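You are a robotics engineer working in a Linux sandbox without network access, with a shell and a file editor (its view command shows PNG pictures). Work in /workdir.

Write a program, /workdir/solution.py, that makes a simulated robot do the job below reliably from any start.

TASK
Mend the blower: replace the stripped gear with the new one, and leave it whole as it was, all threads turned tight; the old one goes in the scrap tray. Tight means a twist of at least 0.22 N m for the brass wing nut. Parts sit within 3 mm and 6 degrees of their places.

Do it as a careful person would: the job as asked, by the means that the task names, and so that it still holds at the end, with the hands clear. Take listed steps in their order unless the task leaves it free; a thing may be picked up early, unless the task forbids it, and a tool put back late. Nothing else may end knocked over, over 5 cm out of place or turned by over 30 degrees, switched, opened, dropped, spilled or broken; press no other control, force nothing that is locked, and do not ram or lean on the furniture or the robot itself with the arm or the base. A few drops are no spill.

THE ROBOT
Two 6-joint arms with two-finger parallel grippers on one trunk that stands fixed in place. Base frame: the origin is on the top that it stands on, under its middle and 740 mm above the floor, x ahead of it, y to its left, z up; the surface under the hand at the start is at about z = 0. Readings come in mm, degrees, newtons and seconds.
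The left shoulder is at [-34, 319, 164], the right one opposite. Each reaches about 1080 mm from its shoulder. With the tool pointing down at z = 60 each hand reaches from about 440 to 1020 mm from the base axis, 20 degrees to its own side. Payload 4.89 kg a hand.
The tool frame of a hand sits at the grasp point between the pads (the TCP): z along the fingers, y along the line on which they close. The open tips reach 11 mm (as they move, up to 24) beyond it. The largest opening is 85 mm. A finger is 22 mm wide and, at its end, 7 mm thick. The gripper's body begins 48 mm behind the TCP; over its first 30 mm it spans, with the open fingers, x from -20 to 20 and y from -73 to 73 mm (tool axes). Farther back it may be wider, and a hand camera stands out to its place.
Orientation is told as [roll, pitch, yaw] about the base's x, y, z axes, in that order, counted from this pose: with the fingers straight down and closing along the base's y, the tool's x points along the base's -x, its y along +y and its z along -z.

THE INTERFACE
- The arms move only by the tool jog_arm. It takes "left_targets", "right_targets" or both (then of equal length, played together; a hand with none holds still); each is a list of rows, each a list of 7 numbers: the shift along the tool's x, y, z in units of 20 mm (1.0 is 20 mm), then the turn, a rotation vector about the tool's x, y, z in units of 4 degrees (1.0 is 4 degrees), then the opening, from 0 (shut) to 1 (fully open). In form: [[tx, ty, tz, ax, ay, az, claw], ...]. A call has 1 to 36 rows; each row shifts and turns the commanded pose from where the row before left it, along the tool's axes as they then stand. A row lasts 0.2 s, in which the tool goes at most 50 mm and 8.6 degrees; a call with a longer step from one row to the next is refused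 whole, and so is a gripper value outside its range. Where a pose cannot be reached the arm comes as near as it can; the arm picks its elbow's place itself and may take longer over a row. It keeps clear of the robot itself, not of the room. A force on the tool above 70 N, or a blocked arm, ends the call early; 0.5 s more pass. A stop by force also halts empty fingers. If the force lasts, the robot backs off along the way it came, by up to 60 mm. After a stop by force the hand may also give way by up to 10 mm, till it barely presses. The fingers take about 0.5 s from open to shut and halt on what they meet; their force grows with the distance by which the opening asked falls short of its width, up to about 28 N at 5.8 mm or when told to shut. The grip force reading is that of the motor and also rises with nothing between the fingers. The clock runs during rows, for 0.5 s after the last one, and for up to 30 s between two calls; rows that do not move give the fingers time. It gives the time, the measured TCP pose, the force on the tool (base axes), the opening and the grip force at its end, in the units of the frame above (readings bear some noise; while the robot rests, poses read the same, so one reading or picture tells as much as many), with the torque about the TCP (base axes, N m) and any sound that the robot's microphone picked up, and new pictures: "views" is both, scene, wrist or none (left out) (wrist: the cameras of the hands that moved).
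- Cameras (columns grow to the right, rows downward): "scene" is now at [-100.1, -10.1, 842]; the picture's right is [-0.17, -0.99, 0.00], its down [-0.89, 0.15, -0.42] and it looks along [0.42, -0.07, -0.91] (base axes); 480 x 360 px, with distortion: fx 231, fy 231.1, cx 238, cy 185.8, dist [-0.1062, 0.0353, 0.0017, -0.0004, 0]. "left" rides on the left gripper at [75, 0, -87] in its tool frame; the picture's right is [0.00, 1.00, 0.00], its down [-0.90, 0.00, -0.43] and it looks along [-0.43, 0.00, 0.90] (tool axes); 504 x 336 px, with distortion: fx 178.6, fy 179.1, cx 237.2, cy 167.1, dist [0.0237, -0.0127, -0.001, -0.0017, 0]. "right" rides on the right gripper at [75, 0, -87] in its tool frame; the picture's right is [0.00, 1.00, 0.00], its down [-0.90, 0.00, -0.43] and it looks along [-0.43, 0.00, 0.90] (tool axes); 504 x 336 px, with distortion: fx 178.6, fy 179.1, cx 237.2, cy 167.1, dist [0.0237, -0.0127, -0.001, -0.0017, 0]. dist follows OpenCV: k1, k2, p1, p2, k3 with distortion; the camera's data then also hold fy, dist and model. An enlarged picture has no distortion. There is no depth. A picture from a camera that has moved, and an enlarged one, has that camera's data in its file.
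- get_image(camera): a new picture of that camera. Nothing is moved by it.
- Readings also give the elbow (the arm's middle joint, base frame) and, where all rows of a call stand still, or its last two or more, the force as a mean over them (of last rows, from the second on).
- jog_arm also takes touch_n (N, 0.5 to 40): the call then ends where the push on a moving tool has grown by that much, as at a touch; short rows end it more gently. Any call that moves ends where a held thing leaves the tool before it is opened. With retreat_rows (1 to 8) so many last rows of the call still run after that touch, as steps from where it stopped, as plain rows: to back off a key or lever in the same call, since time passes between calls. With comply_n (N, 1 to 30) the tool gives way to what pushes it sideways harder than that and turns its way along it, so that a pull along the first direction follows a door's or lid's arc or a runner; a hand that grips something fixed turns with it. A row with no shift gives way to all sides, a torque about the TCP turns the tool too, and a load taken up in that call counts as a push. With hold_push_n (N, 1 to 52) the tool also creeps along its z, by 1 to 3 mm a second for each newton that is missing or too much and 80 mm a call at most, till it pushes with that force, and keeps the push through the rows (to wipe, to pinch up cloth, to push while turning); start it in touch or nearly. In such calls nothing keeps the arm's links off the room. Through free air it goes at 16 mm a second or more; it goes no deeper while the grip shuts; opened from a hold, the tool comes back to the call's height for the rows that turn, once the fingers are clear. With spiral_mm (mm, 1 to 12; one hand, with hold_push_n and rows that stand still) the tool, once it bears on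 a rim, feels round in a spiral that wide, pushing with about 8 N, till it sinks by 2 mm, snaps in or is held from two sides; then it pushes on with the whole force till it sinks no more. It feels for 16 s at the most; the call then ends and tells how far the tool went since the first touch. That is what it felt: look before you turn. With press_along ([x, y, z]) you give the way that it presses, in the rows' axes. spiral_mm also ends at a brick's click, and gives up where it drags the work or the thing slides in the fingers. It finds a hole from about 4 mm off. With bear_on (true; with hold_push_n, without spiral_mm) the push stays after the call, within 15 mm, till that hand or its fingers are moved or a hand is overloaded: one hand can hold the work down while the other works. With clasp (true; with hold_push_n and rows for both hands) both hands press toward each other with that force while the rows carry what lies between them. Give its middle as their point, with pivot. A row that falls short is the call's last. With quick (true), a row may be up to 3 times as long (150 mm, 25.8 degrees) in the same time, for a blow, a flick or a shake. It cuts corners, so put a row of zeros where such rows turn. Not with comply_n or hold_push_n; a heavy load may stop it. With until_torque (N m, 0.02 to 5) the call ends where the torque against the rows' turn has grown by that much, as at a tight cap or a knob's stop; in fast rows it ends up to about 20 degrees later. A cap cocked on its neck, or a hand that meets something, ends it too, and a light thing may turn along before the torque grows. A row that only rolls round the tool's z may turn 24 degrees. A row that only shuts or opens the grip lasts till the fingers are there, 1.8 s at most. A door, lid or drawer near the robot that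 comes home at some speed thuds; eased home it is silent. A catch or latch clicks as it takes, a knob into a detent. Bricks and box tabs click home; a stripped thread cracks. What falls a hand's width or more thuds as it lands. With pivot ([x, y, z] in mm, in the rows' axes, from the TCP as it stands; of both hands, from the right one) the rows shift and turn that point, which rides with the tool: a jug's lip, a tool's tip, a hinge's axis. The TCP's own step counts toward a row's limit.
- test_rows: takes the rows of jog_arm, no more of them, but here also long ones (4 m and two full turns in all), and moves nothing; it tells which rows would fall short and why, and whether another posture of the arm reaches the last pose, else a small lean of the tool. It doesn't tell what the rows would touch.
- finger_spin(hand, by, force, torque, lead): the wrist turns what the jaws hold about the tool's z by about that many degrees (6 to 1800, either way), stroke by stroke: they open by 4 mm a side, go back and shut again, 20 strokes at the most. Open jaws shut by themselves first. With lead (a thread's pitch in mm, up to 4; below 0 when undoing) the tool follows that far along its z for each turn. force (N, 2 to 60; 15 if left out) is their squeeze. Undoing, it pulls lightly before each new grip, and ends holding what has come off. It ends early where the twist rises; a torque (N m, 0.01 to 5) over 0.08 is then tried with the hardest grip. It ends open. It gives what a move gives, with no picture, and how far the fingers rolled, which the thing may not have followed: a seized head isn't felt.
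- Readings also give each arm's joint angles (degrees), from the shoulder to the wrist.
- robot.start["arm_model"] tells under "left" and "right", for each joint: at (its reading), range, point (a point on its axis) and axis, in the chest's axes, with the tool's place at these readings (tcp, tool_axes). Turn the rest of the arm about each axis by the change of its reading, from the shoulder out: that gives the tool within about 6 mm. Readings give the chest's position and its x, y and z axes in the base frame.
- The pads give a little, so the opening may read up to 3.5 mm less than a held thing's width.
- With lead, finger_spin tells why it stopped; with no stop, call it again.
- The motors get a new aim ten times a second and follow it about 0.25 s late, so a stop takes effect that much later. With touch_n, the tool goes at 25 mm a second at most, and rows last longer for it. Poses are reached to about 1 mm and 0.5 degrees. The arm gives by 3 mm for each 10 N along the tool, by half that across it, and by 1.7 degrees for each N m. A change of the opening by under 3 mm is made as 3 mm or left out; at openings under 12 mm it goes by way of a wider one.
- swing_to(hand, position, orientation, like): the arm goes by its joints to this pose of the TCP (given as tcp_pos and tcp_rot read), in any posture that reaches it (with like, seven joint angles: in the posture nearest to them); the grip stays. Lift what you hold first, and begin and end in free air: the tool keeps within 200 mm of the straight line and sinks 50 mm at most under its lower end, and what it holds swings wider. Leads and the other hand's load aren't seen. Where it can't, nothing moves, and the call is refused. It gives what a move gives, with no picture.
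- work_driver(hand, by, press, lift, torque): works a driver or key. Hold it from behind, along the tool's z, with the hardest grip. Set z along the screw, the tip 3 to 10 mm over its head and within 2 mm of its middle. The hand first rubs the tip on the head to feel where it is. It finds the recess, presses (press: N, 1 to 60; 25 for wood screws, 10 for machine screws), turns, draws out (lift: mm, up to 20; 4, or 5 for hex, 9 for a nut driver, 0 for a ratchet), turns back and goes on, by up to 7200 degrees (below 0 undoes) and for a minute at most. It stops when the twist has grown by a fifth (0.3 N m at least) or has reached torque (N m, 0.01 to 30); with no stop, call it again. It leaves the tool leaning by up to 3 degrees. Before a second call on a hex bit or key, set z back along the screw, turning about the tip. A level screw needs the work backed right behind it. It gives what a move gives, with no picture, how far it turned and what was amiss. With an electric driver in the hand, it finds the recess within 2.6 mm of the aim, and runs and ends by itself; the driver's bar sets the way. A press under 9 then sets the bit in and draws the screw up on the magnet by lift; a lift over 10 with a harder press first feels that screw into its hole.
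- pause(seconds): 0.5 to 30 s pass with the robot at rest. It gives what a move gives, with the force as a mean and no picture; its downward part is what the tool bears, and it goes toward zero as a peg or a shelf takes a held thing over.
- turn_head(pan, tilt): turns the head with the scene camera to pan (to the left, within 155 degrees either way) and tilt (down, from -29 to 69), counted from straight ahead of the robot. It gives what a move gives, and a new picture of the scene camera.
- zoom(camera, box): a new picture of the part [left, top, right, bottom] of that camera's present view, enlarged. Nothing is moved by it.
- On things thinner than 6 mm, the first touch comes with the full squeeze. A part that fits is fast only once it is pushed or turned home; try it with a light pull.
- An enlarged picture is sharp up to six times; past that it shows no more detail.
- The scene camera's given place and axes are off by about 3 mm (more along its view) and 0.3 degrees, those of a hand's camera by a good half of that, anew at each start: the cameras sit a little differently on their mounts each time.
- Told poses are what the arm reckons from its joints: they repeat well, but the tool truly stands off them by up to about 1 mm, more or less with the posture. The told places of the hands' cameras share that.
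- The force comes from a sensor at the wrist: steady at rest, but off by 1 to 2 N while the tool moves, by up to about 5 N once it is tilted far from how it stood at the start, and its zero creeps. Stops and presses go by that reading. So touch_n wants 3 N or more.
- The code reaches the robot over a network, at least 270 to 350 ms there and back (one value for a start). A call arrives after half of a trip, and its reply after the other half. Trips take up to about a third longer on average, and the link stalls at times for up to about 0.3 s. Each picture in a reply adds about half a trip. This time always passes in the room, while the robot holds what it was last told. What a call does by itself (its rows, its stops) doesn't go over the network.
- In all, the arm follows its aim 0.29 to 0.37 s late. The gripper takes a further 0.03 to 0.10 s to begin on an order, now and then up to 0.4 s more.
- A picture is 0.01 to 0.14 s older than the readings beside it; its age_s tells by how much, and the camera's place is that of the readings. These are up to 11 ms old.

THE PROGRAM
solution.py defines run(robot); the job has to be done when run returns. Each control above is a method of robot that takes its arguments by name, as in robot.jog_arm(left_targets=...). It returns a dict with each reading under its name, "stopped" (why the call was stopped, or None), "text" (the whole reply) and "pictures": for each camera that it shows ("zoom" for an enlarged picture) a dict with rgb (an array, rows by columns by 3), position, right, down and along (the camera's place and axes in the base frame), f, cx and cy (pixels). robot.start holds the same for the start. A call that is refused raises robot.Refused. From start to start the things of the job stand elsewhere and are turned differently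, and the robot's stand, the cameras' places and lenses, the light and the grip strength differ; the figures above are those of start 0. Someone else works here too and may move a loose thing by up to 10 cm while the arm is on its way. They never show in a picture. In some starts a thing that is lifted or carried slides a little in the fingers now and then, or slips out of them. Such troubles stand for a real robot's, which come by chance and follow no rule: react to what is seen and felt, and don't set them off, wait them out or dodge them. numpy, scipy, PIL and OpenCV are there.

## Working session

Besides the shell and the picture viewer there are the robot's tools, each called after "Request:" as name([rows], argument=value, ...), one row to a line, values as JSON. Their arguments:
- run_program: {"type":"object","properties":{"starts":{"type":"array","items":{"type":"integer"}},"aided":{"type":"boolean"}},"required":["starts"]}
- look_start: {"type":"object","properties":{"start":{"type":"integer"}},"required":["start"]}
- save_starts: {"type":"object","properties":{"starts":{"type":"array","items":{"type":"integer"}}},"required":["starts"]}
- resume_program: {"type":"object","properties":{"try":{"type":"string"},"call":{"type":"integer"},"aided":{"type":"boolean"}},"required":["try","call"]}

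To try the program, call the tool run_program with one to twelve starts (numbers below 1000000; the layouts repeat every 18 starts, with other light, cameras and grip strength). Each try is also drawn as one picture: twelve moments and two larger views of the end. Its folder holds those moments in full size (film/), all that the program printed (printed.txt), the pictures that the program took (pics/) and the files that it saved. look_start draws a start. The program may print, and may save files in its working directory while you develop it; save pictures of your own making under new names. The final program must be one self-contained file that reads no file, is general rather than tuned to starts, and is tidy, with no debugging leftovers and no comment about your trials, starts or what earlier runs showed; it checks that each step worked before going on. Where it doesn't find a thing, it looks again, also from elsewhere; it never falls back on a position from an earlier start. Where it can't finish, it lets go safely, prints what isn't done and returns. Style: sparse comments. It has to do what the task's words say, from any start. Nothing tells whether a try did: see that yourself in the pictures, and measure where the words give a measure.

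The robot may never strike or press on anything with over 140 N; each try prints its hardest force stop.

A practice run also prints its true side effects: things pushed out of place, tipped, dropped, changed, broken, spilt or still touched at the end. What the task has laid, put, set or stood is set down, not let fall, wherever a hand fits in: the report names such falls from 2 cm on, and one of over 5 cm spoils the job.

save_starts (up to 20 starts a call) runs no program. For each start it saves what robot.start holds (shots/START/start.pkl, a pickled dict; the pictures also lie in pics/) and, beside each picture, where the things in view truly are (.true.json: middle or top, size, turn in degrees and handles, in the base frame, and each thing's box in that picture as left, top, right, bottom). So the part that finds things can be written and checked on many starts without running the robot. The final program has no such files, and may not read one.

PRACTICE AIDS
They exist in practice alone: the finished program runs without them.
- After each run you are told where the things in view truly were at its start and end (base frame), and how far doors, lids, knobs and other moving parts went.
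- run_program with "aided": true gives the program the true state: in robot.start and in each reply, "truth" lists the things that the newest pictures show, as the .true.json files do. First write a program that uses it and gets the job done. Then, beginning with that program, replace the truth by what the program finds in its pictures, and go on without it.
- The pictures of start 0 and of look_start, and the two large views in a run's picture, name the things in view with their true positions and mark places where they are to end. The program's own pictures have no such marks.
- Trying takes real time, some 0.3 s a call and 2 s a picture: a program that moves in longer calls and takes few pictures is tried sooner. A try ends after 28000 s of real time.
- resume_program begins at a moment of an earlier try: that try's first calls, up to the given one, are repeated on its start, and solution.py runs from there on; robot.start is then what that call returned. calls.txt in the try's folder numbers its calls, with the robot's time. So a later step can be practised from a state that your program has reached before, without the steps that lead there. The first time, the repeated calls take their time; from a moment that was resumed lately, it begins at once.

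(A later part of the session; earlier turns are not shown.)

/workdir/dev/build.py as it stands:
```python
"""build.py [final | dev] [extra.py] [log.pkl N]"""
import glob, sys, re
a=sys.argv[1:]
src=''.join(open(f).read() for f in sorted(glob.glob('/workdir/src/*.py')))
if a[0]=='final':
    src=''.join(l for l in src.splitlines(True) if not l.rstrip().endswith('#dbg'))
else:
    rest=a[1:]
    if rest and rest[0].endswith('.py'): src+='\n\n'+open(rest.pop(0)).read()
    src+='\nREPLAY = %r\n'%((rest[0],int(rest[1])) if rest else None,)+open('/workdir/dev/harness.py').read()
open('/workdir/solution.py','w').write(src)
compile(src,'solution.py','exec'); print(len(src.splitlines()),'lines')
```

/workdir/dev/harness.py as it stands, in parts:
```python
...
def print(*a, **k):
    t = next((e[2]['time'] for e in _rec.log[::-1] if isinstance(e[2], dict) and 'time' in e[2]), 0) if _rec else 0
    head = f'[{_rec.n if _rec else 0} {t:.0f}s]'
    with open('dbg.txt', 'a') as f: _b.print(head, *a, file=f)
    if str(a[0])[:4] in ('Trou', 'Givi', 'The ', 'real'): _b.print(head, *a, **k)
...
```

Request:
run_program(starts=[291,292,293,294,295,296,297,298,299,318,319,320])

```text
start 291: the program ran to its end; ended at 708 s after 303 calls; force stops 0; side effects: none; picture: runs/034_start291/film.png
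truly, at the start (base frame, mm): blower housing middle [179.0, 20.0, 58.0], turned -87.0 degrees; new gear middle [226.0, -452.0, 13.0], turned -96.0 degrees; gear cover middle [175.0, -18.0, 92.0], turned -87.0 degrees; hand crank middle [179.0, -99.0, 153.0], turned -87.0 degrees; brass wing nut middle [174.0, 2.0, 113.0], turned -87.0 degrees; scrap tray top [227.0, 320.0, 4.0], turned -90.0 degrees; leaflet middle [437.0, -381.0, 133.0], turned -93.0 degrees
truly, at the end (base frame, mm): blower housing middle [179.0, 21.0, 58.0], turned -87.0 degrees; new gear middle [173.0, 2.0, 67.0], turned -66.0 degrees; crank wheel middle [177.0, -55.0, 97.0], turned -87.0 degrees; gear cover middle [174.0, -18.0, 92.0], turned -87.0 degrees; hand crank middle [179.0, -98.0, 153.0], turned -87.0 degrees; brass wing nut middle [174.0, 2.0, 112.0], turned -125.0 degrees; stripped gear middle [229.0, 328.0, 17.0], turned -110.0 degrees; scrap tray top [227.0, 320.0, 4.0], turned -90.0 degrees
[83 208s] Trouble: the wing nut has slipped out.
[301 702s] The blower is mended.
[303 708s] real 1259 cpu 47

start 292: the program ran to its end; ended at 909 s after 369 calls; force stops 0; side effects: none; picture: runs/034_start292/film.png
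truly, at the start (base frame, mm): blower housing middle [328.0, 147.0, 58.0], turned -144.0 degrees; new gear middle [214.0, -368.0, 13.0], turned -89.0 degrees; crank wheel middle [263.0, 108.0, 97.0], turned -144.0 degrees; gear cover middle [293.0, 130.0, 92.0], turned -144.0 degrees; hand crank middle [228.0, 83.0, 153.0], turned -144.0 degrees; brass wing nut middle [310.0, 142.0, 113.0], turned -144.0 degrees; scrap tray top [327.0, 420.0, 4.0], turned -90.0 degrees; leaflet middle [645.0, -163.0, 133.0], turned -94.0 degrees; scrap tray middle [327.0, 420.0, 12.0], turned -90.0 degrees
truly, at the end (base frame, mm): blower housing middle [328.0, 147.0, 58.0], turned -144.0 degrees; crank wheel middle [263.0, 108.0, 97.0], turned -144.0 degrees; gear cover middle [294.0, 131.0, 92.0], turned -144.0 degrees; hand crank middle [228.0, 83.0, 153.0], turned -144.0 degrees; brass wing nut middle [310.0, 142.0, 112.0], turned 2.0 degrees; stripped gear middle [327.0, 399.0, 17.0], turned 170.0 degrees; scrap tray top [327.0, 420.0, 4.0], turned -90.0 degrees
[289 657s] Trouble: the crank has slipped out.
[367 903s] The blower is mended.
[369 908s] real 1502 cpu 129

start 293: the program ran to its end; ended at 641 s after 290 calls; force stops 0; side effects: none; picture: runs/034_start293/film.png
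truly, at the start (base frame, mm): blower housing middle [207.0, 125.0, 58.0], turned -67.0 degrees; new gear middle [272.0, -359.0, 13.0], turned -93.0 degrees; crank wheel middle [231.0, 52.0, 97.0], turned -67.0 degrees; gear cover middle [216.0, 87.0, 92.0], turned -67.0 degrees; hand crank middle [248.0, 13.0, 153.0], turned -67.0 degrees; brass wing nut middle [208.0, 105.0, 113.0], turned -67.0 degrees; scrap tray top [277.0, 370.0, 4.0], turned -90.0 degrees; scrap tray middle [277.0, 370.0, 12.0], turned -90.0 degrees
truly, at the end (base frame, mm): blower housing middle [207.0, 125.0, 58.0], turned -67.0 degrees; crank wheel middle [231.0, 53.0, 97.0], turned -67.0 degrees; gear cover middle [217.0, 87.0, 92.0], turned -67.0 degrees; hand crank middle [248.0, 13.0, 153.0], turned -67.0 degrees; brass wing nut middle [208.0, 105.0, 112.0], turned -100.0 degrees; stripped gear middle [277.0, 391.0, 17.0], turned -110.0 degrees; scrap tray top [277.0, 370.0, 4.0], turned -90.0 degrees
[288 636s] The blower is mended.
[290 641s] real 1200 cpu 37

start 294: the program ran to its end; ended at 651 s after 297 calls; force stops 0; side effects: none; picture: runs/034_start294/film.png
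truly, at the start (base frame, mm): blower housing middle [483.0, 159.0, 58.0], turned -150.0 degrees; new gear middle [166.0, -286.0, 13.0], turned -100.0 degrees; crank wheel middle [414.0, 127.0, 97.0], turned -150.0 degrees; gear cover middle [447.0, 145.0, 92.0], turned -150.0 degrees; hand crank middle [377.0, 106.0, 153.0], turned -150.0 degrees; brass wing nut middle [464.0, 155.0, 113.0], turned -150.0 degrees; scrap tray top [327.0, 420.0, 4.0], turned -90.0 degrees; leaflet middle [630.0, -259.0, 133.0], turned -92.0 degrees; scrap tray middle [327.0, 420.0, 12.0], turned -90.0 degrees
truly, at the end (base frame, mm): blower housing middle [483.0, 159.0, 58.0], turned -151.0 degrees; crank wheel middle [414.0, 127.0, 97.0], turned -150.0 degrees; gear cover middle [446.0, 145.0, 92.0], turned -150.0 degrees; hand crank middle [376.0, 105.0, 153.0], turned -150.0 degrees; brass wing nut middle [464.0, 155.0, 112.0], turned -3.0 degrees; stripped gear middle [328.0, 394.0, 17.0], turned -110.0 degrees; scrap tray top [327.0, 420.0, 4.0], turned -90.0 degrees
[295 645s] The blower is mended.
[297 651s] real 1139 cpu 37

start 295: the program ran to its end; ended at 705 s after 310 calls; force stops 0; side effects: none; picture: runs/034_start295/film.png
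truly, at the start (base frame, mm): blower housing middle [197.0, -184.0, 58.0], turned -77.0 degrees; new gear middle [265.0, -528.0, 13.0], turned -92.0 degrees; crank wheel middle [207.0, -259.0, 97.0], turned -77.0 degrees; gear cover middle [199.0, -222.0, 92.0], turned -77.0 degrees; hand crank middle [217.0, -301.0, 153.0], turned -77.0 degrees; brass wing nut middle [194.0, -203.0, 113.0], turned -77.0 degrees; scrap tray top [177.0, 270.0, 4.0], turned -90.0 degrees; leaflet middle [500.0, -444.0, 133.0], turned -98.0 degrees
truly, at the end (base frame, mm): blower housing middle [197.0, -183.0, 58.0], turned -77.0 degrees; new gear middle [194.0, -203.0, 67.0], turned -77.0 degrees; crank wheel middle [207.0, -259.0, 97.0], turned -77.0 degrees; gear cover middle [198.0, -223.0, 92.0], turned -77.0 degrees; hand crank middle [216.0, -301.0, 153.0], turned -77.0 degrees; brass wing nut middle [194.0, -203.0, 112.0], turned 69.0 degrees; stripped gear middle [177.0, 270.0, 17.0], turned -110.0 degrees; scrap tray top [177.0, 270.0, 4.0], turned -90.0 degrees
[308 699s] The blower is mended.
[310 705s] real 1284 cpu 42

start 296: the program ran to its end; ended at 632 s after 284 calls; force stops 0; side effects: none; picture: runs/034_start296/film.png
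truly, at the start (base frame, mm): blower housing middle [350.0, 173.0, 58.0], turned -110.0 degrees; new gear middle [360.0, -306.0, 13.0], turned -92.0 degrees; crank wheel middle [317.0, 104.0, 97.0], turned -110.0 degrees; gear cover middle [330.0, 140.0, 92.0], turned -110.0 degrees; hand crank middle [303.0, 64.0, 153.0], turned -110.0 degrees; brass wing nut middle [337.0, 158.0, 113.0], turned -110.0 degrees; scrap tray top [277.0, 470.0, 4.0], turned -90.0 degrees; leaflet middle [632.0, -206.0, 133.0], turned -90.0 degrees; scrap tray middle [277.0, 470.0, 12.0], turned -90.0 degrees
truly, at the end (base frame, mm): blower housing middle [350.0, 173.0, 58.0], turned -110.0 degrees; crank wheel middle [317.0, 104.0, 97.0], turned -110.0 degrees; gear cover middle [330.0, 139.0, 92.0], turned -110.0 degrees; hand crank middle [302.0, 64.0, 153.0], turned -110.0 degrees; brass wing nut middle [337.0, 158.0, 112.0], turned -144.0 degrees; stripped gear middle [277.0, 455.0, 17.0], turned -70.0 degrees; scrap tray top [277.0, 470.0, 4.0], turned -90.0 degrees
[282 626s] The blower is mended.
[284 632s] real 1209 cpu 36

start 297: the program ran to its end; ended at 753 s after 304 calls; force stops 0; side effects: none; picture: runs/034_start297/film.png
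truly, at the start (base frame, mm): blower housing middle [320.0, -241.0, 58.0], turned -135.0 degrees; new gear middle [202.0, -371.0, 13.0], turned -96.0 degrees; crank wheel middle [262.0, -290.0, 97.0], turned -135.0 degrees; gear cover middle [289.0, -263.0, 92.0], turned -135.0 degrees; hand crank middle [232.0, -321.0, 153.0], turned -135.0 degrees; brass wing nut middle [303.0, -249.0, 113.0], turned -135.0 degrees; scrap tray top [277.0, 270.0, 4.0], turned -90.0 degrees; leaflet middle [607.0, -373.0, 133.0], turned -83.0 degrees
truly, at the end (base frame, mm): blower housing middle [320.0, -241.0, 58.0], turned -135.0 degrees; new gear middle [302.0, -249.0, 67.0], turned -68.0 degrees; crank wheel middle [262.0, -290.0, 97.0], turned -137.0 degrees; gear cover middle [288.0, -264.0, 92.0], turned -134.0 degrees; hand crank middle [230.0, -320.0, 153.0], turned -137.0 degrees; brass wing nut middle [302.0, -249.0, 112.0], turned 1.0 degrees; stripped gear middle [276.0, 292.0, 17.0], turned -110.0 degrees; scrap tray top [277.0, 270.0, 4.0], turned -90.0 degrees
[302 746s] The blower is mended.
[304 753s] real 1356 cpu 42

start 298: the program ran to its end; ended at 839 s after 368 calls; force stops 0; side effects: none; picture: runs/034_start298/film.png
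truly, at the start (base frame, mm): blower housing middle [223.0, 28.0, 58.0], turned -87.0 degrees; gear cover middle [219.0, -11.0, 92.0], turned -87.0 degrees; hand crank middle [223.0, -91.0, 153.0], turned -87.0 degrees; brass wing nut middle [217.0, 9.0, 113.0], turned -87.0 degrees; scrap tray top [177.0, 270.0, 4.0], turned -90.0 degrees; leaflet middle [441.0, -450.0, 133.0], turned -92.0 degrees
truly, at the end (base frame, mm): blower housing middle [223.0, 28.0, 58.0], turned -87.0 degrees; crank wheel middle [221.0, -48.0, 97.0], turned -86.0 degrees; gear cover middle [218.0, -10.0, 92.0], turned -87.0 degrees; hand crank middle [223.0, -91.0, 153.0], turned -86.0 degrees; brass wing nut middle [217.0, 9.0, 112.0], turned -114.0 degrees; stripped gear middle [178.0, 248.0, 17.0], turned -110.0 degrees; scrap tray top [177.0, 270.0, 4.0], turned -90.0 degrees
[218 492s] Trouble: the cover does not go on.
[366 834s] The blower is mended.
[368 839s] real 1417 cpu 58

start 299: the program ran to its end; ended at 662 s after 284 calls; force stops 0; side effects: none; picture: runs/034_start299/film.png
truly, at the start (base frame, mm): blower housing middle [262.0, -263.0, 58.0], turned -107.0 degrees; new gear middle [304.0, -390.0, 13.0], turned -70.0 degrees; crank wheel middle [233.0, -334.0, 97.0], turned -107.0 degrees; gear cover middle [244.0, -298.0, 92.0], turned -107.0 degrees; hand crank middle [221.0, -375.0, 153.0], turned -107.0 degrees; brass wing nut middle [250.0, -279.0, 113.0], turned -107.0 degrees; scrap tray top [204.0, 21.0, 4.0], turned -106.0 degrees; leaflet middle [593.0, -47.0, 133.0], turned -34.0 degrees
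truly, at the end (base frame, mm): blower housing middle [262.0, -263.0, 58.0], turned -107.0 degrees; new gear middle [250.0, -279.0, 67.0], turned -168.0 degrees; crank wheel middle [233.0, -333.0, 97.0], turned -107.0 degrees; gear cover middle [244.0, -297.0, 92.0], turned -107.0 degrees; hand crank middle [220.0, -375.0, 153.0], turned -107.0 degrees; brass wing nut middle [250.0, -279.0, 112.0], turned -140.0 degrees; stripped gear middle [209.0, 42.0, 17.0], turned -46.0 degrees; scrap tray top [204.0, 21.0, 4.0], turned -106.0 degrees
[282 655s] The blower is mended.
[284 661s] real 1198 cpu 33

start 318: the program ran to its end; ended at 712 s after 296 calls; force stops 0; side effects: none; picture: runs/034_start318/film.png
truly, at the start (base frame, mm): blower housing middle [202.0, -135.0, 58.0], turned -55.0 degrees; new gear middle [296.0, -378.0, 13.0], turned -104.0 degrees; crank wheel middle [240.0, -201.0, 97.0], turned -55.0 degrees; gear cover middle [218.0, -170.0, 92.0], turned -55.0 degrees; hand crank middle [265.0, -236.0, 153.0], turned -55.0 degrees; brass wing nut middle [207.0, -154.0, 113.0], turned -55.0 degrees; scrap tray top [277.0, 270.0, 4.0], turned -90.0 degrees; leaflet middle [522.0, -412.0, 133.0], turned -82.0 degrees
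truly, at the end (base frame, mm): blower housing middle [202.0, -135.0, 58.0], turned -55.0 degrees; new gear middle [207.0, -154.0, 67.0], turned -94.0 degrees; crank wheel middle [240.0, -201.0, 97.0], turned -55.0 degrees; gear cover middle [219.0, -170.0, 92.0], turned -55.0 degrees; hand crank middle [265.0, -236.0, 153.0], turned -55.0 degrees; brass wing nut middle [207.0, -154.0, 112.0], turned -84.0 degrees; stripped gear middle [278.0, 248.0, 17.0], turned -30.0 degrees; scrap tray top [277.0, 270.0, 4.0], turned -90.0 degrees
[135 335s] Trouble: the new gear is not where it was.
[294 706s] The blower is mended.
[296 712s] real 1270 cpu 36

start 319: the program ran to its end; ended at 712 s after 305 calls; force stops 0; side effects: none; picture: runs/034_start319/film.png
truly, at the start (base frame, mm): blower housing middle [275.0, 140.0, 58.0], turned -118.0 degrees; new gear middle [168.0, -341.0, 13.0], turned -97.0 degrees; gear cover middle [251.0, 110.0, 92.0], turned -118.0 degrees; hand crank middle [213.0, 39.0, 153.0], turned -118.0 degrees; brass wing nut middle [260.0, 127.0, 113.0], turned -118.0 degrees; leaflet middle [621.0, -185.0, 133.0], turned -91.0 degrees; scrap tray middle [277.0, 420.0, 12.0], turned -90.0 degrees
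truly, at the end (base frame, mm): blower housing middle [275.0, 140.0, 58.0], turned -118.0 degrees; crank wheel middle [233.0, 77.0, 97.0], turned -117.0 degrees; gear cover middle [250.0, 110.0, 92.0], turned -118.0 degrees; hand crank middle [212.0, 39.0, 153.0], turned -118.0 degrees; brass wing nut middle [260.0, 127.0, 112.0], turned -151.0 degrees; stripped gear middle [279.0, 397.0, 17.0], turned -110.0 degrees; scrap tray top [277.0, 420.0, 4.0], turned -90.0 degrees
[303 706s] The blower is mended.
[305 712s] real 1306 cpu 49

start 320: the program ran to its end; ended at 691 s after 316 calls; force stops 0; side effects: none; picture: runs/034_start320/film.png
truly, at the start (base frame, mm): blower housing middle [182.0, -194.0, 58.0], turned -36.0 degrees; new gear middle [292.0, -302.0, 13.0], turned -85.0 degrees; crank wheel middle [239.0, -244.0, 97.0], turned -36.0 degrees; gear cover middle [209.0, -222.0, 92.0], turned -36.0 degrees; hand crank middle [274.0, -269.0, 153.0], turned -36.0 degrees; brass wing nut middle [193.0, -210.0, 113.0], turned -36.0 degrees; scrap tray top [277.0, 370.0, 4.0], turned -90.0 degrees; leaflet middle [556.0, -351.0, 133.0], turned -102.0 degrees
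truly, at the end (base frame, mm): blower housing middle [182.0, -194.0, 58.0], turned -36.0 degrees; new gear middle [193.0, -210.0, 67.0], turned 77.0 degrees; crank wheel middle [239.0, -244.0, 97.0], turned -33.0 degrees; gear cover middle [209.0, -221.0, 92.0], turned -36.0 degrees; hand crank middle [275.0, -267.0, 153.0], turned -33.0 degrees; brass wing nut middle [193.0, -210.0, 112.0], turned 108.0 degrees; stripped gear middle [276.0, 347.0, 17.0], turned 50.0 degrees; scrap tray top [277.0, 370.0, 4.0], turned -90.0 degrees
[314 686s] The blower is mended.
[316 691s] real 1246 cpu 46
```

```bash
cd /workdir; python dev/build.py final; grep -B30 -A22 "Trouble" runs/034_start298/dbg.txt | grep -v ranks | cut -c1-170; grep twists runs/03[34]*/dbg.txt | sed -E 's/\].*//; ' >/dev/null; python - <<'E'
import glob,re
v=[]
for f in sorted(glob.glob('/workdir/runs/03[1-4]*/dbg.txt')):
    m=re.findall(r'twists \[(.*?)\]',open(f).read(),re.S)
    if m: v.append(float(m[-1].split()[-1]))
print(len(v),min(v),max(v))
E
```

```text
2059 lines
[172 390s]   sight new gear [-0.08  0.15  0.37 -0.02  0.01  0.02] 0.48
[174 395s]   gripped new gear 23.7 [0.  0.4 0.5] [0.   0.01 0.01] [-0.17  0.32 -0.07  0.17  0.22 -0.02]
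[176 398s]   held new gear [ 0.85  0.99 -0.32 -0.11 -0.61 -0.33] 0.47 0 0 0 23.7
[177 398s]   go right [218.  10. 178.] [ 53. 441. 256.  -1.   0. -40.] 4 180
[179 403s]   held new gear [ 0.16  0.04 -0.34  0.    0.24 -0.07] 0.55 0 0 0 23.7
[180 403s]   sight blower [-0.08  0.22  0.19  0.01  0.   -0.02] 0.49
[182 414s]   lowered new gear 1.04 [ 0.2  0.4 -1.8] [-0.06  0.04  0.01] [ 0.84  0.54 -1.03 -0.02  0.07  0.23]
[185 418s]   sight blower [-0.22 -0.18 -0.02  0.   -0.   -0.07] 0.46
[186 418s]   on blower new gear [  -0.26   -0.08    0.36   -0.39    0.1  -159.41] 0.48
[186 418s] choose cover blower ('right', 180, 0, 10)
[187 418s]   go right [504. 280. 116.] [  48.  818.  195.   -0.   -0. -132.] 2 178
[189 424s]   sight cover [-0.21 -0.32  0.16  0.06  0.16 -0.09] 0.66
[192 431s]   sight cover [ 0.24 -0.64  0.14  0.05  0.04 -0.05] 0.63
[195 437s]   gripped cover 25.9 [-0.3 -1.2  4.2] [-0.01  0.17 -0.02] [-0.05  0.35 -0.28 -0.08  0.24 -0.14]
[197 439s]   held cover [ 1.28  1.02 -0.19  0.2  -0.79 -0.09] 0.74 0 0 0 25.9
[198 439s]   go right [345. -27. 198.] [ 38. 470. 276.  -1.   1. -55.] 2 198
[200 444s]   sight blower [-0.48 -0.4  -0.3   0.02  0.08  0.1 ] 0.48
[201 444s]   go right [220. -34. 198.] [ 49. 399. 276.  -0.   1. -44.] 4 240
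[203 448s]   held cover [ 0.01 -0.    0.08  0.05 -0.09 -0.01] 0.78 0 0 0 25.9
[208 459s]   lowered cover 42.36 [ 0.6  0.2 -2.1] [-0.1   0.09  0.01] [  0.16   0.54 -42.36   0.03   0.13   0.09]
[209 460s]   push 0 {} [-0.8 -0.1  7. ] None
[210 462s]   lowered cover 31.06 [ 0.9  0.  -3.8] [-0.06  0.02  0.02] [  1.11   0.06 -31.05   0.13   0.03   0.09]
[211 469s]   push 0 {'spiral_mm': 3} [ 0.2  0.4 -3.2] stopped in row 3 (right hand): it sank and bears again, or is held from two sides; the commanded pose is now the mea
[212 471s]   lowered cover 28.86 [ 0.4  0.3 -3. ] [0.01 0.02 0.  ] [  2.18   0.01 -28.83   0.13  -0.87  -0.11]
[213 476s]   push 20 {} [-0.9 -1.7  7.6] None
[214 477s]   lowered cover 26.56 [ 0.7  1.6 -2.7] [0.12 0.05 0.  ] [  1.96  -0.21 -26.53   0.03  -1.17  -0.21]
[215 484s]   push 0 {'spiral_mm': 3} [ 0.8  1.9 -3.5] stopped in row 3 (right hand): it sank and bears again, or is held from two sides; the commanded pose is now the mea
[216 486s]   lowered cover 24.86 [ 0.4  0.7 -2.8] [0.17 0.04 0.01] [  2.12  -0.01 -24.83   0.33  -0.97   0.39]
[217 491s]   push 20 {} [-0.9 -1.6  4.7] None
[218 492s]   lowered cover 22.76 [ 0.3  1.2 -3.7] [ 0.14 -0.02  0.01] [  2.01  -0.42 -22.73   0.43  -1.07   0.29]
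[218 492s] Trouble: the cover does not go on.
[220 497s]   go right [389. 279. 117.] [ 55. 761. 195.   0.   0.  -5.] 4 221
[222 508s]   laid cover -0.3
[225 512s]   go right [400. 300. 290.] [ 55. 785. 368.  -0.   0.  -0.] 2 290
[229 515s]   go right [400. 299. 194.] [ 55. 784. 272.  -0.   0. -80.] 2 290
[232 520s]   go right [400. 299. 194.] [ 55. 784. 272.  -0.   0.  80.] 2 194
[234 527s] inspect cover [400. 299.   0.] 2 -> [401. 301.  10.] tilt 0 0.59
[234 527s] file cover seated False stands True free True [-297.  212.  -82.   -0.   -0.  -33.]
[234 527s] choose cover blower ('right', 180, 0, 1)
[235 527s]   go right [389. 279. 116.] [ 55. 761. 194.  -0.   0.  -5.] 2 193
[237 546s]   sight cover [ 0.16 -0.27  0.7   0.01  0.01 -0.07] 0.68
[240 553s]   sight cover [ 0.13 -0.08  0.04 -0.    0.05  0.07] 0.64
[242 556s]   gripped cover 25.9 [-0.4 -1.3  1.4] [0.07 0.15 0.04] [-0.76  0.25  0.15 -0.11 -0.24  0.17]
[244 559s]   held cover [ 0.95  0.89 -0.29 -0.07 -0.28 -0.19] 0.75 0 0 0 25.9
[245 559s]   go right [345. -27. 198.] [ 38. 467. 276.  -0.   0. -55.] 2 198
[247 563s]   sight blower [ 0.43  0.26 -0.05  0.03  0.05 -0.15] 0.46
[248 563s]   go right [220. -35. 198.] [ 49. 396. 276.  -0.   0. -44.] 4 240
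[250 568s]   held cover [ 0.16  0.05 -0.19  0.12 -0.01  0.03] 0.8 0 0 0 25.9
[253 580s]   lowered cover 0.8 [ 0.   0.  -2.3] [-0.07  0.01  0.  ] [ 1.02  0.41 -0.8   0.   -0.23 -0.21]
[256 583s]   sight blower [-0.75 -0.72  0.03 -0.1   0.12  0.25] 0.66
[257 583s]   on blower cover [-0.06  0.01  0.15  0.29  0.19 -0.06] 0.68
[257 583s] choose wing nut blower ('right', 90, 0, 9)
36 0.45 0.67
```

```bash
cd /workdir; python dev/build.py final; python dev/lint.py; grep -nc "dbg\|pickle\|open(\|truth" solution.py; grep -n "#" solution.py | grep -v -- "# ------" ; cp solution.py /tmp/final_035.py; md5sum solution.py; head -20 solution.py
```

```text
2059 lines
longest line 122 over 125: 0
["print(f'Trouble: {trouble}.')", "print('The blower is mended.')", 'print(f\'Giving up, as {trouble}. Not done: {", ".join(step[0] for step in steps)}.\')', "print(f'The hands are not parked, as {trouble}.')"]
0
216:# The blower's frame stands on the table under the stud, with x toward the crank's shaft.
364:                # The crank may stand turned, so it doesn't serve to measure the housing.
735:    # Sun and shade change the warmth of a colour, but hardly its leaning to green.
1717:                # From straight above, the cover would hide the blower.
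1832:TIGHT = 0.45  # N m; well over the 0.22 asked for, as friction and noise add to the reading
e34f38fa0dea6b979240b97fde2ba40e  solution.py
"""Replace the stripped gear of the forge blower and put the blower together again."""
import functools
import itertools

import cv2
import numpy as np
from scipy.optimize import minimize
from scipy.spatial.distance import cdist
from scipy.spatial.transform import Rotation

# ---------------------------------------------------------------- frames (mm, degrees)

UP = np.array([0.0, 0.0, 1.0])
FLIP = np.diag([-1.0, 1.0, -1.0, 1.0])


def frame(x=0.0, y=0.0, z=0.0, yaw=0.0, pitch=0.0, roll=0.0):
    angles = np.radians([yaw, pitch, roll])
    (cy, cp, cr), (sy, sp, sr) = np.cos(angles), np.sin(angles)
    return np.array([[cy * cp, cy * sp * sr - sy * cr, cy * sp * cr + sy * sr, x],
```

Request:
run_program(starts=[321,322,323,324,325,326,327,328,329,330,331,332])

```text
start 321: the simulator could not run this start; take another

start 322: the program ran to its end; ended at 651 s after 283 calls; force stops 0; side effects: none; picture: runs/035_start322/film.png
truly, at the start (base frame, mm): blower housing middle [191.0, -200.0, 58.0], turned -35.0 degrees; new gear middle [364.0, -338.0, 13.0], turned -76.0 degrees; crank wheel middle [250.0, -248.0, 97.0], turned -35.0 degrees; gear cover middle [219.0, -227.0, 92.0], turned -35.0 degrees; hand crank middle [285.0, -273.0, 153.0], turned -35.0 degrees; brass wing nut middle [203.0, -216.0, 113.0], turned -35.0 degrees; scrap tray top [272.0, 75.0, 4.0], turned -147.0 degrees; leaflet middle [591.0, -277.0, 133.0], turned -106.0 degrees
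truly, at the end (base frame, mm): blower housing middle [191.0, -200.0, 58.0], turned -35.0 degrees; new gear middle [202.0, -216.0, 67.0], turned -34.0 degrees; crank wheel middle [250.0, -248.0, 97.0], turned -35.0 degrees; gear cover middle [220.0, -227.0, 92.0], turned -35.0 degrees; hand crank middle [286.0, -273.0, 153.0], turned -35.0 degrees; brass wing nut middle [203.0, -215.0, 112.0], turned -71.0 degrees; stripped gear middle [253.0, 63.0, 17.0], turned -47.0 degrees; scrap tray top [272.0, 75.0, 4.0], turned -147.0 degrees
The blower is mended.

start 323: the program ran to its end; ended at 689 s after 302 calls; force stops 0; side effects: none; picture: runs/035_start323/film.png
truly, at the start (base frame, mm): blower housing middle [214.0, -70.0, 58.0], turned -38.0 degrees; new gear middle [394.0, -208.0, 13.0], turned -60.0 degrees; crank wheel middle [270.0, -122.0, 97.0], turned -38.0 degrees; gear cover middle [240.0, -99.0, 92.0], turned -38.0 degrees; hand crank middle [304.0, -148.0, 153.0], turned -38.0 degrees; brass wing nut middle [224.0, -87.0, 113.0], turned -38.0 degrees; scrap tray top [14.0, 173.0, 4.0], turned 28.0 degrees; leaflet middle [496.0, 47.0, 133.0], turned -41.0 degrees
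truly, at the end (base frame, mm): blower housing middle [213.0, -70.0, 58.0], turned -38.0 degrees; fan pinion middle [194.0, -64.0, 67.0], turned -38.0 degrees; new gear middle [224.0, -87.0, 67.0], turned -18.0 degrees; crank wheel middle [269.0, -122.0, 97.0], turned -38.0 degrees; gear cover middle [240.0, -100.0, 92.0], turned -38.0 degrees; hand crank middle [303.0, -148.0, 153.0], turned -38.0 degrees; brass wing nut middle [224.0, -86.0, 112.0], turned -71.0 degrees; stripped gear middle [-6.0, 163.0, 17.0], turned -52.0 degrees; scrap tray top [14.0, 173.0, 4.0], turned 28.0 degrees
Trouble: the cover is not where it was.
Trouble: no clear way for the left arm.
The blower is mended.

start 324: the program ran to its end; ended at 659 s after 287 calls; force stops 0; side effects: none; picture: runs/035_start324/film.png
truly, at the start (base frame, mm): blower housing middle [225.0, -198.0, 58.0], turned -84.0 degrees; new gear middle [290.0, -424.0, 13.0], turned -108.0 degrees; gear cover middle [222.0, -237.0, 92.0], turned -84.0 degrees; hand crank middle [230.0, -317.0, 153.0], turned -84.0 degrees; brass wing nut middle [221.0, -217.0, 113.0], turned -84.0 degrees; scrap tray top [327.0, 320.0, 4.0], turned -90.0 degrees
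truly, at the end (base frame, mm): blower housing middle [225.0, -198.0, 58.0], turned -84.0 degrees; new gear middle [221.0, -216.0, 67.0], turned -64.0 degrees; crank wheel middle [226.0, -274.0, 97.0], turned -85.0 degrees; gear cover middle [222.0, -236.0, 92.0], turned -84.0 degrees; hand crank middle [230.0, -317.0, 153.0], turned -85.0 degrees; brass wing nut middle [221.0, -217.0, 112.0], turned -114.0 degrees; stripped gear middle [326.0, 298.0, 17.0], turned 10.0 degrees; scrap tray top [327.0, 320.0, 4.0], turned -90.0 degrees
The blower is mended.

start 325: the program ran to its end; ended at 827 s after 330 calls; force stops 0; side effects: none; picture: runs/035_start325/film.png
truly, at the start (base frame, mm): blower housing middle [307.0, -86.0, 58.0], turned -46.0 degrees; new gear middle [419.0, -315.0, 13.0], turned -43.0 degrees; crank wheel middle [355.0, -145.0, 97.0], turned -46.0 degrees; gear cover middle [329.0, -118.0, 92.0], turned -46.0 degrees; hand crank middle [385.0, -176.0, 153.0], turned -46.0 degrees; brass wing nut middle [315.0, -103.0, 113.0], turned -46.0 degrees; scrap tray top [108.0, 77.0, 4.0], turned -48.0 degrees; leaflet middle [581.0, -25.0, 133.0], turned -41.0 degrees
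truly, at the end (base frame, mm): blower housing middle [308.0, -86.0, 58.0], turned -46.0 degrees; crank wheel middle [356.0, -145.0, 97.0], turned -46.0 degrees; gear cover middle [330.0, -117.0, 92.0], turned -46.0 degrees; hand crank middle [385.0, -176.0, 153.0], turned -46.0 degrees; brass wing nut middle [315.0, -103.0, 112.0], turned -77.0 degrees; stripped gear middle [95.0, 94.0, 17.0], turned -108.0 degrees; scrap tray top [108.0, 77.0, 4.0], turned -48.0 degrees
Trouble: the cover has slipped out.
Trouble: the crank has slipped out.
The blower is mended.

start 326: the program ran to its end; ended at 671 s after 289 calls; force stops 0; side effects: none; picture: runs/035_start326/film.png
truly, at the start (base frame, mm): blower housing middle [378.0, 157.0, 58.0], turned -143.0 degrees; new gear middle [259.0, -270.0, 13.0], turned -100.0 degrees; crank wheel middle [313.0, 117.0, 97.0], turned -143.0 degrees; gear cover middle [343.0, 140.0, 92.0], turned -143.0 degrees; hand crank middle [278.0, 92.0, 153.0], turned -143.0 degrees; brass wing nut middle [359.0, 152.0, 113.0], turned -143.0 degrees; scrap tray top [327.0, 420.0, 4.0], turned -90.0 degrees; scrap tray middle [327.0, 420.0, 12.0], turned -90.0 degrees; leaflet middle [619.0, -315.0, 133.0], turned -86.0 degrees
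truly, at the end (base frame, mm): blower housing middle [378.0, 157.0, 58.0], turned -143.0 degrees; crank wheel middle [313.0, 118.0, 97.0], turned -143.0 degrees; gear cover middle [344.0, 140.0, 92.0], turned -143.0 degrees; hand crank middle [278.0, 92.0, 153.0], turned -143.0 degrees; brass wing nut middle [359.0, 152.0, 112.0], turned -176.0 degrees; stripped gear middle [326.0, 397.0, 17.0], turned -110.0 degrees; scrap tray top [327.0, 420.0, 4.0], turned -90.0 degrees
The blower is mended.

start 327: the program ran to its end; ended at 715 s after 307 calls; force stops 0; side effects: none; picture: runs/035_start327/film.png
truly, at the start (base frame, mm): blower housing middle [179.0, 20.0, 58.0], turned -87.0 degrees; gear cover middle [175.0, -18.0, 92.0], turned -87.0 degrees; hand crank middle [179.0, -99.0, 153.0], turned -87.0 degrees; brass wing nut middle [174.0, 2.0, 113.0], turned -87.0 degrees; scrap tray top [227.0, 320.0, 4.0], turned -90.0 degrees; leaflet middle [437.0, -381.0, 133.0], turned -93.0 degrees; scrap tray middle [227.0, 320.0, 12.0], turned -90.0 degrees
truly, at the end (base frame, mm): blower housing middle [179.0, 20.0, 58.0], turned -87.0 degrees; crank wheel middle [176.0, -56.0, 97.0], turned -88.0 degrees; gear cover middle [174.0, -19.0, 92.0], turned -87.0 degrees; hand crank middle [178.0, -99.0, 153.0], turned -88.0 degrees; brass wing nut middle [173.0, 2.0, 112.0], turned -123.0 degrees; stripped gear middle [228.0, 318.0, 17.0], turned -110.0 degrees; scrap tray top [227.0, 320.0, 4.0], turned -90.0 degrees
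The blower is mended.

start 328: the program ran to its end; ended at 718 s after 293 calls; force stops 0; side effects: none; picture: runs/035_start328/film.png
truly, at the start (base frame, mm): blower housing middle [328.0, 147.0, 58.0], turned -144.0 degrees; new gear middle [214.0, -368.0, 13.0], turned -89.0 degrees; crank wheel middle [263.0, 108.0, 97.0], turned -144.0 degrees; gear cover middle [293.0, 130.0, 92.0], turned -144.0 degrees; hand crank middle [228.0, 83.0, 153.0], turned -144.0 degrees; brass wing nut middle [310.0, 142.0, 113.0], turned -144.0 degrees; scrap tray top [327.0, 420.0, 4.0], turned -90.0 degrees; leaflet middle [645.0, -163.0, 133.0], turned -94.0 degrees; scrap tray middle [327.0, 420.0, 12.0], turned -90.0 degrees
truly, at the end (base frame, mm): blower housing middle [328.0, 147.0, 58.0], turned -144.0 degrees; crank wheel middle [263.0, 108.0, 97.0], turned -144.0 degrees; gear cover middle [293.0, 130.0, 92.0], turned -144.0 degrees; hand crank middle [228.0, 82.0, 153.0], turned -144.0 degrees; brass wing nut middle [309.0, 142.0, 112.0], turned 3.0 degrees; stripped gear middle [328.0, 396.0, 17.0], turned -110.0 degrees; scrap tray top [327.0, 420.0, 4.0], turned -90.0 degrees
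The blower is mended.

start 329: the program ran to its end; ended at 1346 s after 508 calls; force stops 0; side effects: none; picture: runs/035_start329/film.png
truly, at the start (base frame, mm): blower housing middle [207.0, 125.0, 58.0], turned -67.0 degrees; new gear middle [272.0, -359.0, 13.0], turned -93.0 degrees; crank wheel middle [231.0, 52.0, 97.0], turned -67.0 degrees; gear cover middle [216.0, 87.0, 92.0], turned -67.0 degrees; hand crank middle [248.0, 13.0, 153.0], turned -67.0 degrees; brass wing nut middle [208.0, 105.0, 113.0], turned -67.0 degrees; scrap tray top [277.0, 370.0, 4.0], turned -90.0 degrees; leaflet middle [575.0, -353.0, 133.0], turned -94.0 degrees; scrap tray middle [277.0, 370.0, 12.0], turned -90.0 degrees
truly, at the end (base frame, mm): blower housing middle [207.0, 125.0, 58.0], turned -67.0 degrees; fan pinion middle [194.0, 140.0, 67.0], turned -67.0 degrees; new gear middle [272.0, -359.0, 13.0], turned -93.0 degrees; crank wheel middle [231.0, 53.0, 97.0], turned -67.0 degrees; gear cover middle [280.0, -181.0, 10.0], turned -60.0 degrees; hand crank middle [400.0, -59.0, 28.0], turned -60.0 degrees; brass wing nut middle [480.0, 20.0, 11.0], turned -120.0 degrees; stripped gear middle [601.0, -21.0, 13.0], turned -131.0 degrees; scrap tray top [277.0, 370.0, 4.0], turned -90.0 degrees
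Trouble: the scrap tray is not where it was.
Trouble: the scrap tray is out of reach.
Trouble: the scrap tray is out of reach.
Trouble: the scrap tray is out of reach.
Trouble: the scrap tray is out of reach.
Trouble: the scrap tray is out of reach.
Trouble: the scrap tray is out of reach.
Trouble: the scrap tray is out of reach.
Trouble: the scrap tray is out of reach.
Giving up, as the scrap tray is out of reach. Not done: scrap the stripped gear, put on the new gear, put on the cover, tighten the wing nut, put on the crank.

start 330: the program ran to its end; ended at 684 s after 298 calls; force stops 0; side effects: none; picture: runs/035_start330/film.png
truly, at the start (base frame, mm): blower housing middle [483.0, 159.0, 58.0], turned -150.0 degrees; new gear middle [166.0, -286.0, 13.0], turned -100.0 degrees; crank wheel middle [414.0, 127.0, 97.0], turned -150.0 degrees; gear cover middle [447.0, 145.0, 92.0], turned -150.0 degrees; hand crank middle [377.0, 106.0, 153.0], turned -150.0 degrees; brass wing nut middle [464.0, 155.0, 113.0], turned -150.0 degrees; scrap tray top [327.0, 420.0, 4.0], turned -90.0 degrees; leaflet middle [630.0, -259.0, 133.0], turned -92.0 degrees; scrap tray middle [327.0, 420.0, 12.0], turned -90.0 degrees
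truly, at the end (base frame, mm): blower housing middle [483.0, 159.0, 58.0], turned -150.0 degrees; crank wheel middle [414.0, 127.0, 97.0], turned -150.0 degrees; gear cover middle [447.0, 145.0, 92.0], turned -151.0 degrees; hand crank middle [377.0, 106.0, 153.0], turned -150.0 degrees; brass wing nut middle [464.0, 155.0, 112.0], turned -5.0 degrees; stripped gear middle [326.0, 419.0, 17.0], turned -110.0 degrees; scrap tray top [327.0, 420.0, 4.0], turned -90.0 degrees
The blower is mended.

start 331: the program ran to its end; ended at 726 s after 314 calls; force stops 0; side effects: none; picture: runs/035_start331/film.png
truly, at the start (base frame, mm): blower housing middle [197.0, -184.0, 58.0], turned -77.0 degrees; new gear middle [265.0, -528.0, 13.0], turned -92.0 degrees; crank wheel middle [207.0, -259.0, 97.0], turned -77.0 degrees; gear cover middle [199.0, -222.0, 92.0], turned -77.0 degrees; hand crank middle [217.0, -301.0, 153.0], turned -77.0 degrees; brass wing nut middle [194.0, -203.0, 113.0], turned -77.0 degrees; scrap tray top [177.0, 270.0, 4.0], turned -90.0 degrees; leaflet middle [500.0, -444.0, 133.0], turned -98.0 degrees
truly, at the end (base frame, mm): blower housing middle [197.0, -184.0, 58.0], turned -77.0 degrees; new gear middle [194.0, -203.0, 67.0], turned -57.0 degrees; crank wheel middle [207.0, -259.0, 97.0], turned -77.0 degrees; gear cover middle [198.0, -223.0, 92.0], turned -77.0 degrees; hand crank middle [216.0, -301.0, 153.0], turned -77.0 degrees; brass wing nut middle [194.0, -203.0, 112.0], turned -110.0 degrees; stripped gear middle [176.0, 247.0, 17.0], turned -110.0 degrees; scrap tray top [177.0, 270.0, 4.0], turned -90.0 degrees
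The blower is mended.

start 332: the program ran to its end; ended at 987 s after 359 calls; force stops 0; side effects: none; picture: runs/035_start332/film.png
truly, at the start (base frame, mm): blower housing middle [350.0, 173.0, 58.0], turned -110.0 degrees; new gear middle [360.0, -306.0, 13.0], turned -92.0 degrees; crank wheel middle [317.0, 104.0, 97.0], turned -110.0 degrees; gear cover middle [330.0, 140.0, 92.0], turned -110.0 degrees; hand crank middle [303.0, 64.0, 153.0], turned -110.0 degrees; brass wing nut middle [337.0, 158.0, 113.0], turned -110.0 degrees; scrap tray top [277.0, 470.0, 4.0], turned -90.0 degrees; leaflet middle [632.0, -206.0, 133.0], turned -90.0 degrees; scrap tray middle [277.0, 470.0, 12.0], turned -90.0 degrees
truly, at the end (base frame, mm): blower housing middle [350.0, 173.0, 58.0], turned -110.0 degrees; crank wheel middle [318.0, 104.0, 97.0], turned -107.0 degrees; gear cover middle [330.0, 139.0, 92.0], turned -110.0 degrees; hand crank middle [305.0, 63.0, 153.0], turned -107.0 degrees; brass wing nut middle [337.0, 158.0, 112.0], turned 36.0 degrees; stripped gear middle [278.0, 444.0, 17.0], turned -70.0 degrees; scrap tray top [277.0, 470.0, 4.0], turned -90.0 degrees
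Trouble: the crank has slipped out.
The blower is mended.
```

View /workdir/runs/035_start329/film.png

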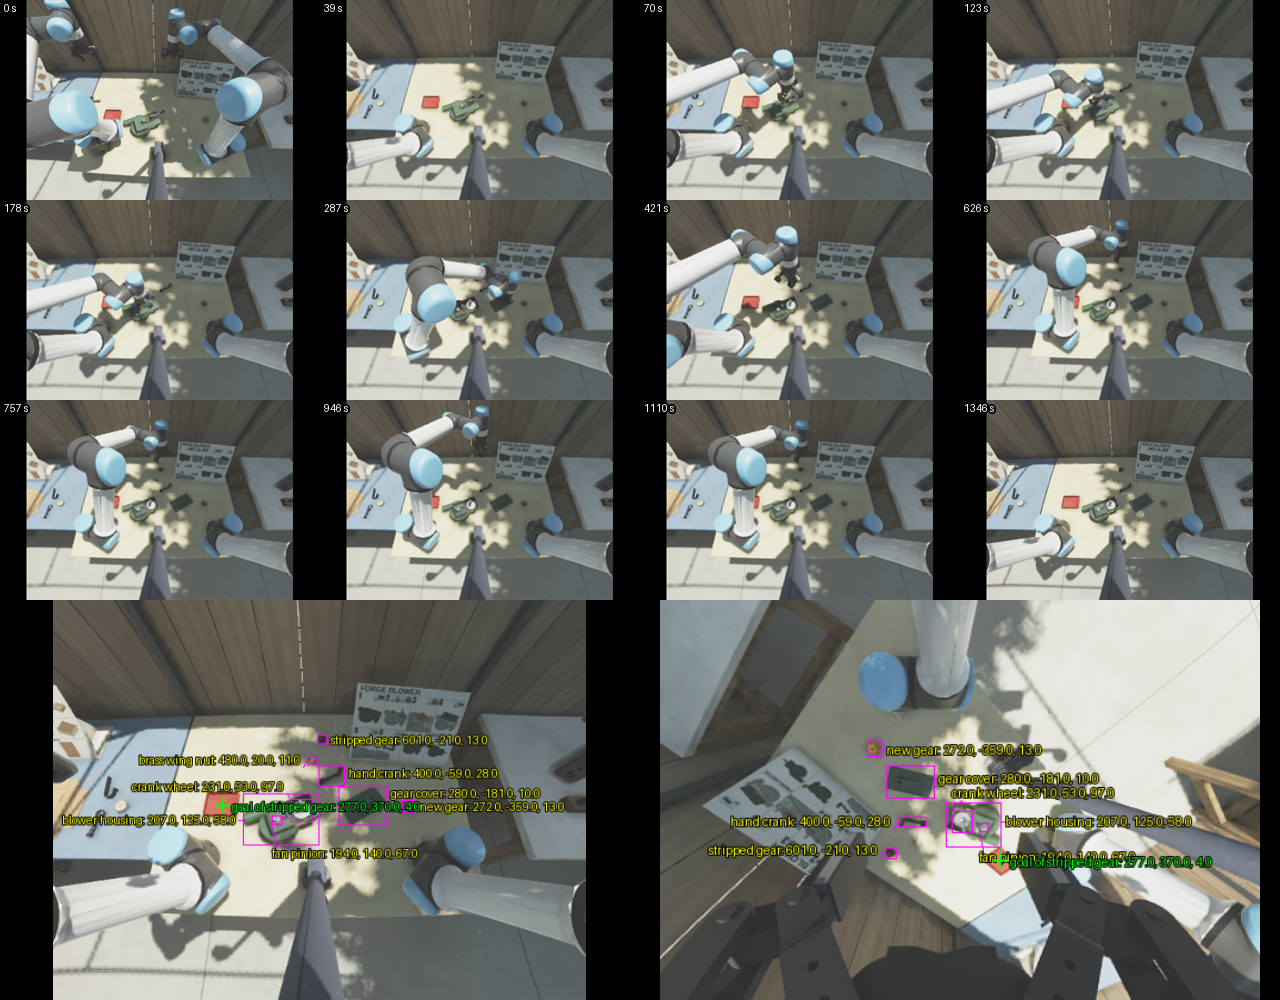

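```bash
cd /workdir; python dev/build.py dev
```

```text
2139 lines
```

Request:
run_program(starts=[329,323])

```text
start 329: the program ran to its end; ended at 4998 s after 1804 calls; force stops 3, the hardest at 70 N; side effects: none; picture: runs/036_start329/film.png
truly, at the start (base frame, mm): blower housing middle [207.0, 125.0, 58.0], turned -67.0 degrees; new gear middle [272.0, -359.0, 13.0], turned -93.0 degrees; crank wheel middle [231.0, 52.0, 97.0], turned -67.0 degrees; gear cover middle [216.0, 87.0, 92.0], turned -67.0 degrees; hand crank middle [248.0, 13.0, 153.0], turned -67.0 degrees; brass wing nut middle [208.0, 105.0, 113.0], turned -67.0 degrees; scrap tray top [277.0, 370.0, 4.0], turned -90.0 degrees; leaflet middle [575.0, -353.0, 133.0], turned -94.0 degrees; scrap tray middle [277.0, 370.0, 12.0], turned -90.0 degrees
truly, at the end (base frame, mm): blower housing middle [207.0, 125.0, 58.0], turned -67.0 degrees; fan pinion middle [194.0, 140.0, 67.0], turned -67.0 degrees; new gear middle [272.0, -359.0, 13.0], turned -93.0 degrees; crank wheel middle [231.0, 53.0, 97.0], turned -67.0 degrees; gear cover middle [280.0, -181.0, 10.0], turned -60.0 degrees; hand crank middle [400.0, -61.0, 28.0], turned -60.0 degrees; brass wing nut middle [480.0, 20.0, 11.0], turned -120.0 degrees; stripped gear middle [570.0, 40.0, 13.0], turned -110.0 degrees; scrap tray top [277.0, 370.0, 4.0], turned -90.0 degrees
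[153 375s] Trouble: the scrap tray is not where it was.
[167 405s] Trouble: the scrap tray is not where it was.
[228 537s] Trouble: the scrap tray is out of reach.
[275 669s] Trouble: the scrap tray is out of reach.
[320 800s] Trouble: the scrap tray is out of reach.
[341 873s] Trouble: the stripped gear is not where it was.
[827 2284s] Trouble: the right hand did not arrive: stopped in row 12 (right hand): the force on the tool passed its limit at 70 N (the readings are from after the stop); the commanded pose is now the measured one.
[1310 3644s] Trouble: the right hand did not arrive: stopped in row 12 (right hand): the force on the tool passed its limit at 70 N (the readings are from after the stop); the commanded pose is now the measured one.
[1801 4990s] Trouble: the right hand did not arrive: stopped in row 12 (right hand): the force on the tool passed its limit at 70 N (the readings are from after the stop); the commanded pose is now the measured one.
[1801 4990s] Giving up, as the right hand did not arrive: stopped in row 12 (right hand): the force on the tool passed its limit at 70 N (the readings are from after the stop); the commanded pose is now the measured one. Not done: scrap the stripped gear, put on the new gear, put on the cover, tighten the wing nut, put on the crank.
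[1804 4998s] real 9441 cpu 1801

start 323: the program ran to its end; ended at 683 s after 303 calls; force stops 0; side effects: none; picture: runs/036_start323/film.png
truly, at the start (base frame, mm): blower housing middle [214.0, -70.0, 58.0], turned -38.0 degrees; new gear middle [394.0, -208.0, 13.0], turned -60.0 degrees; crank wheel middle [270.0, -122.0, 97.0], turned -38.0 degrees; gear cover middle [240.0, -99.0, 92.0], turned -38.0 degrees; hand crank middle [304.0, -148.0, 153.0], turned -38.0 degrees; brass wing nut middle [224.0, -87.0, 113.0], turned -38.0 degrees; scrap tray top [14.0, 173.0, 4.0], turned 28.0 degrees; leaflet middle [496.0, 47.0, 133.0], turned -41.0 degrees
truly, at the end (base frame, mm): blower housing middle [213.0, -70.0, 58.0], turned -38.0 degrees; crank wheel middle [269.0, -121.0, 97.0], turned -37.0 degrees; gear cover middle [240.0, -99.0, 92.0], turned -37.0 degrees; hand crank middle [304.0, -148.0, 153.0], turned -37.0 degrees; brass wing nut middle [224.0, -87.0, 112.0], turned 109.0 degrees; stripped gear middle [-5.0, 162.0, 17.0], turned -92.0 degrees; scrap tray top [14.0, 173.0, 4.0], turned 28.0 degrees
[190 420s] Trouble: the wing nut is not where it was.
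[301 677s] The blower is mended.
[303 683s] real 1233 cpu 41
```

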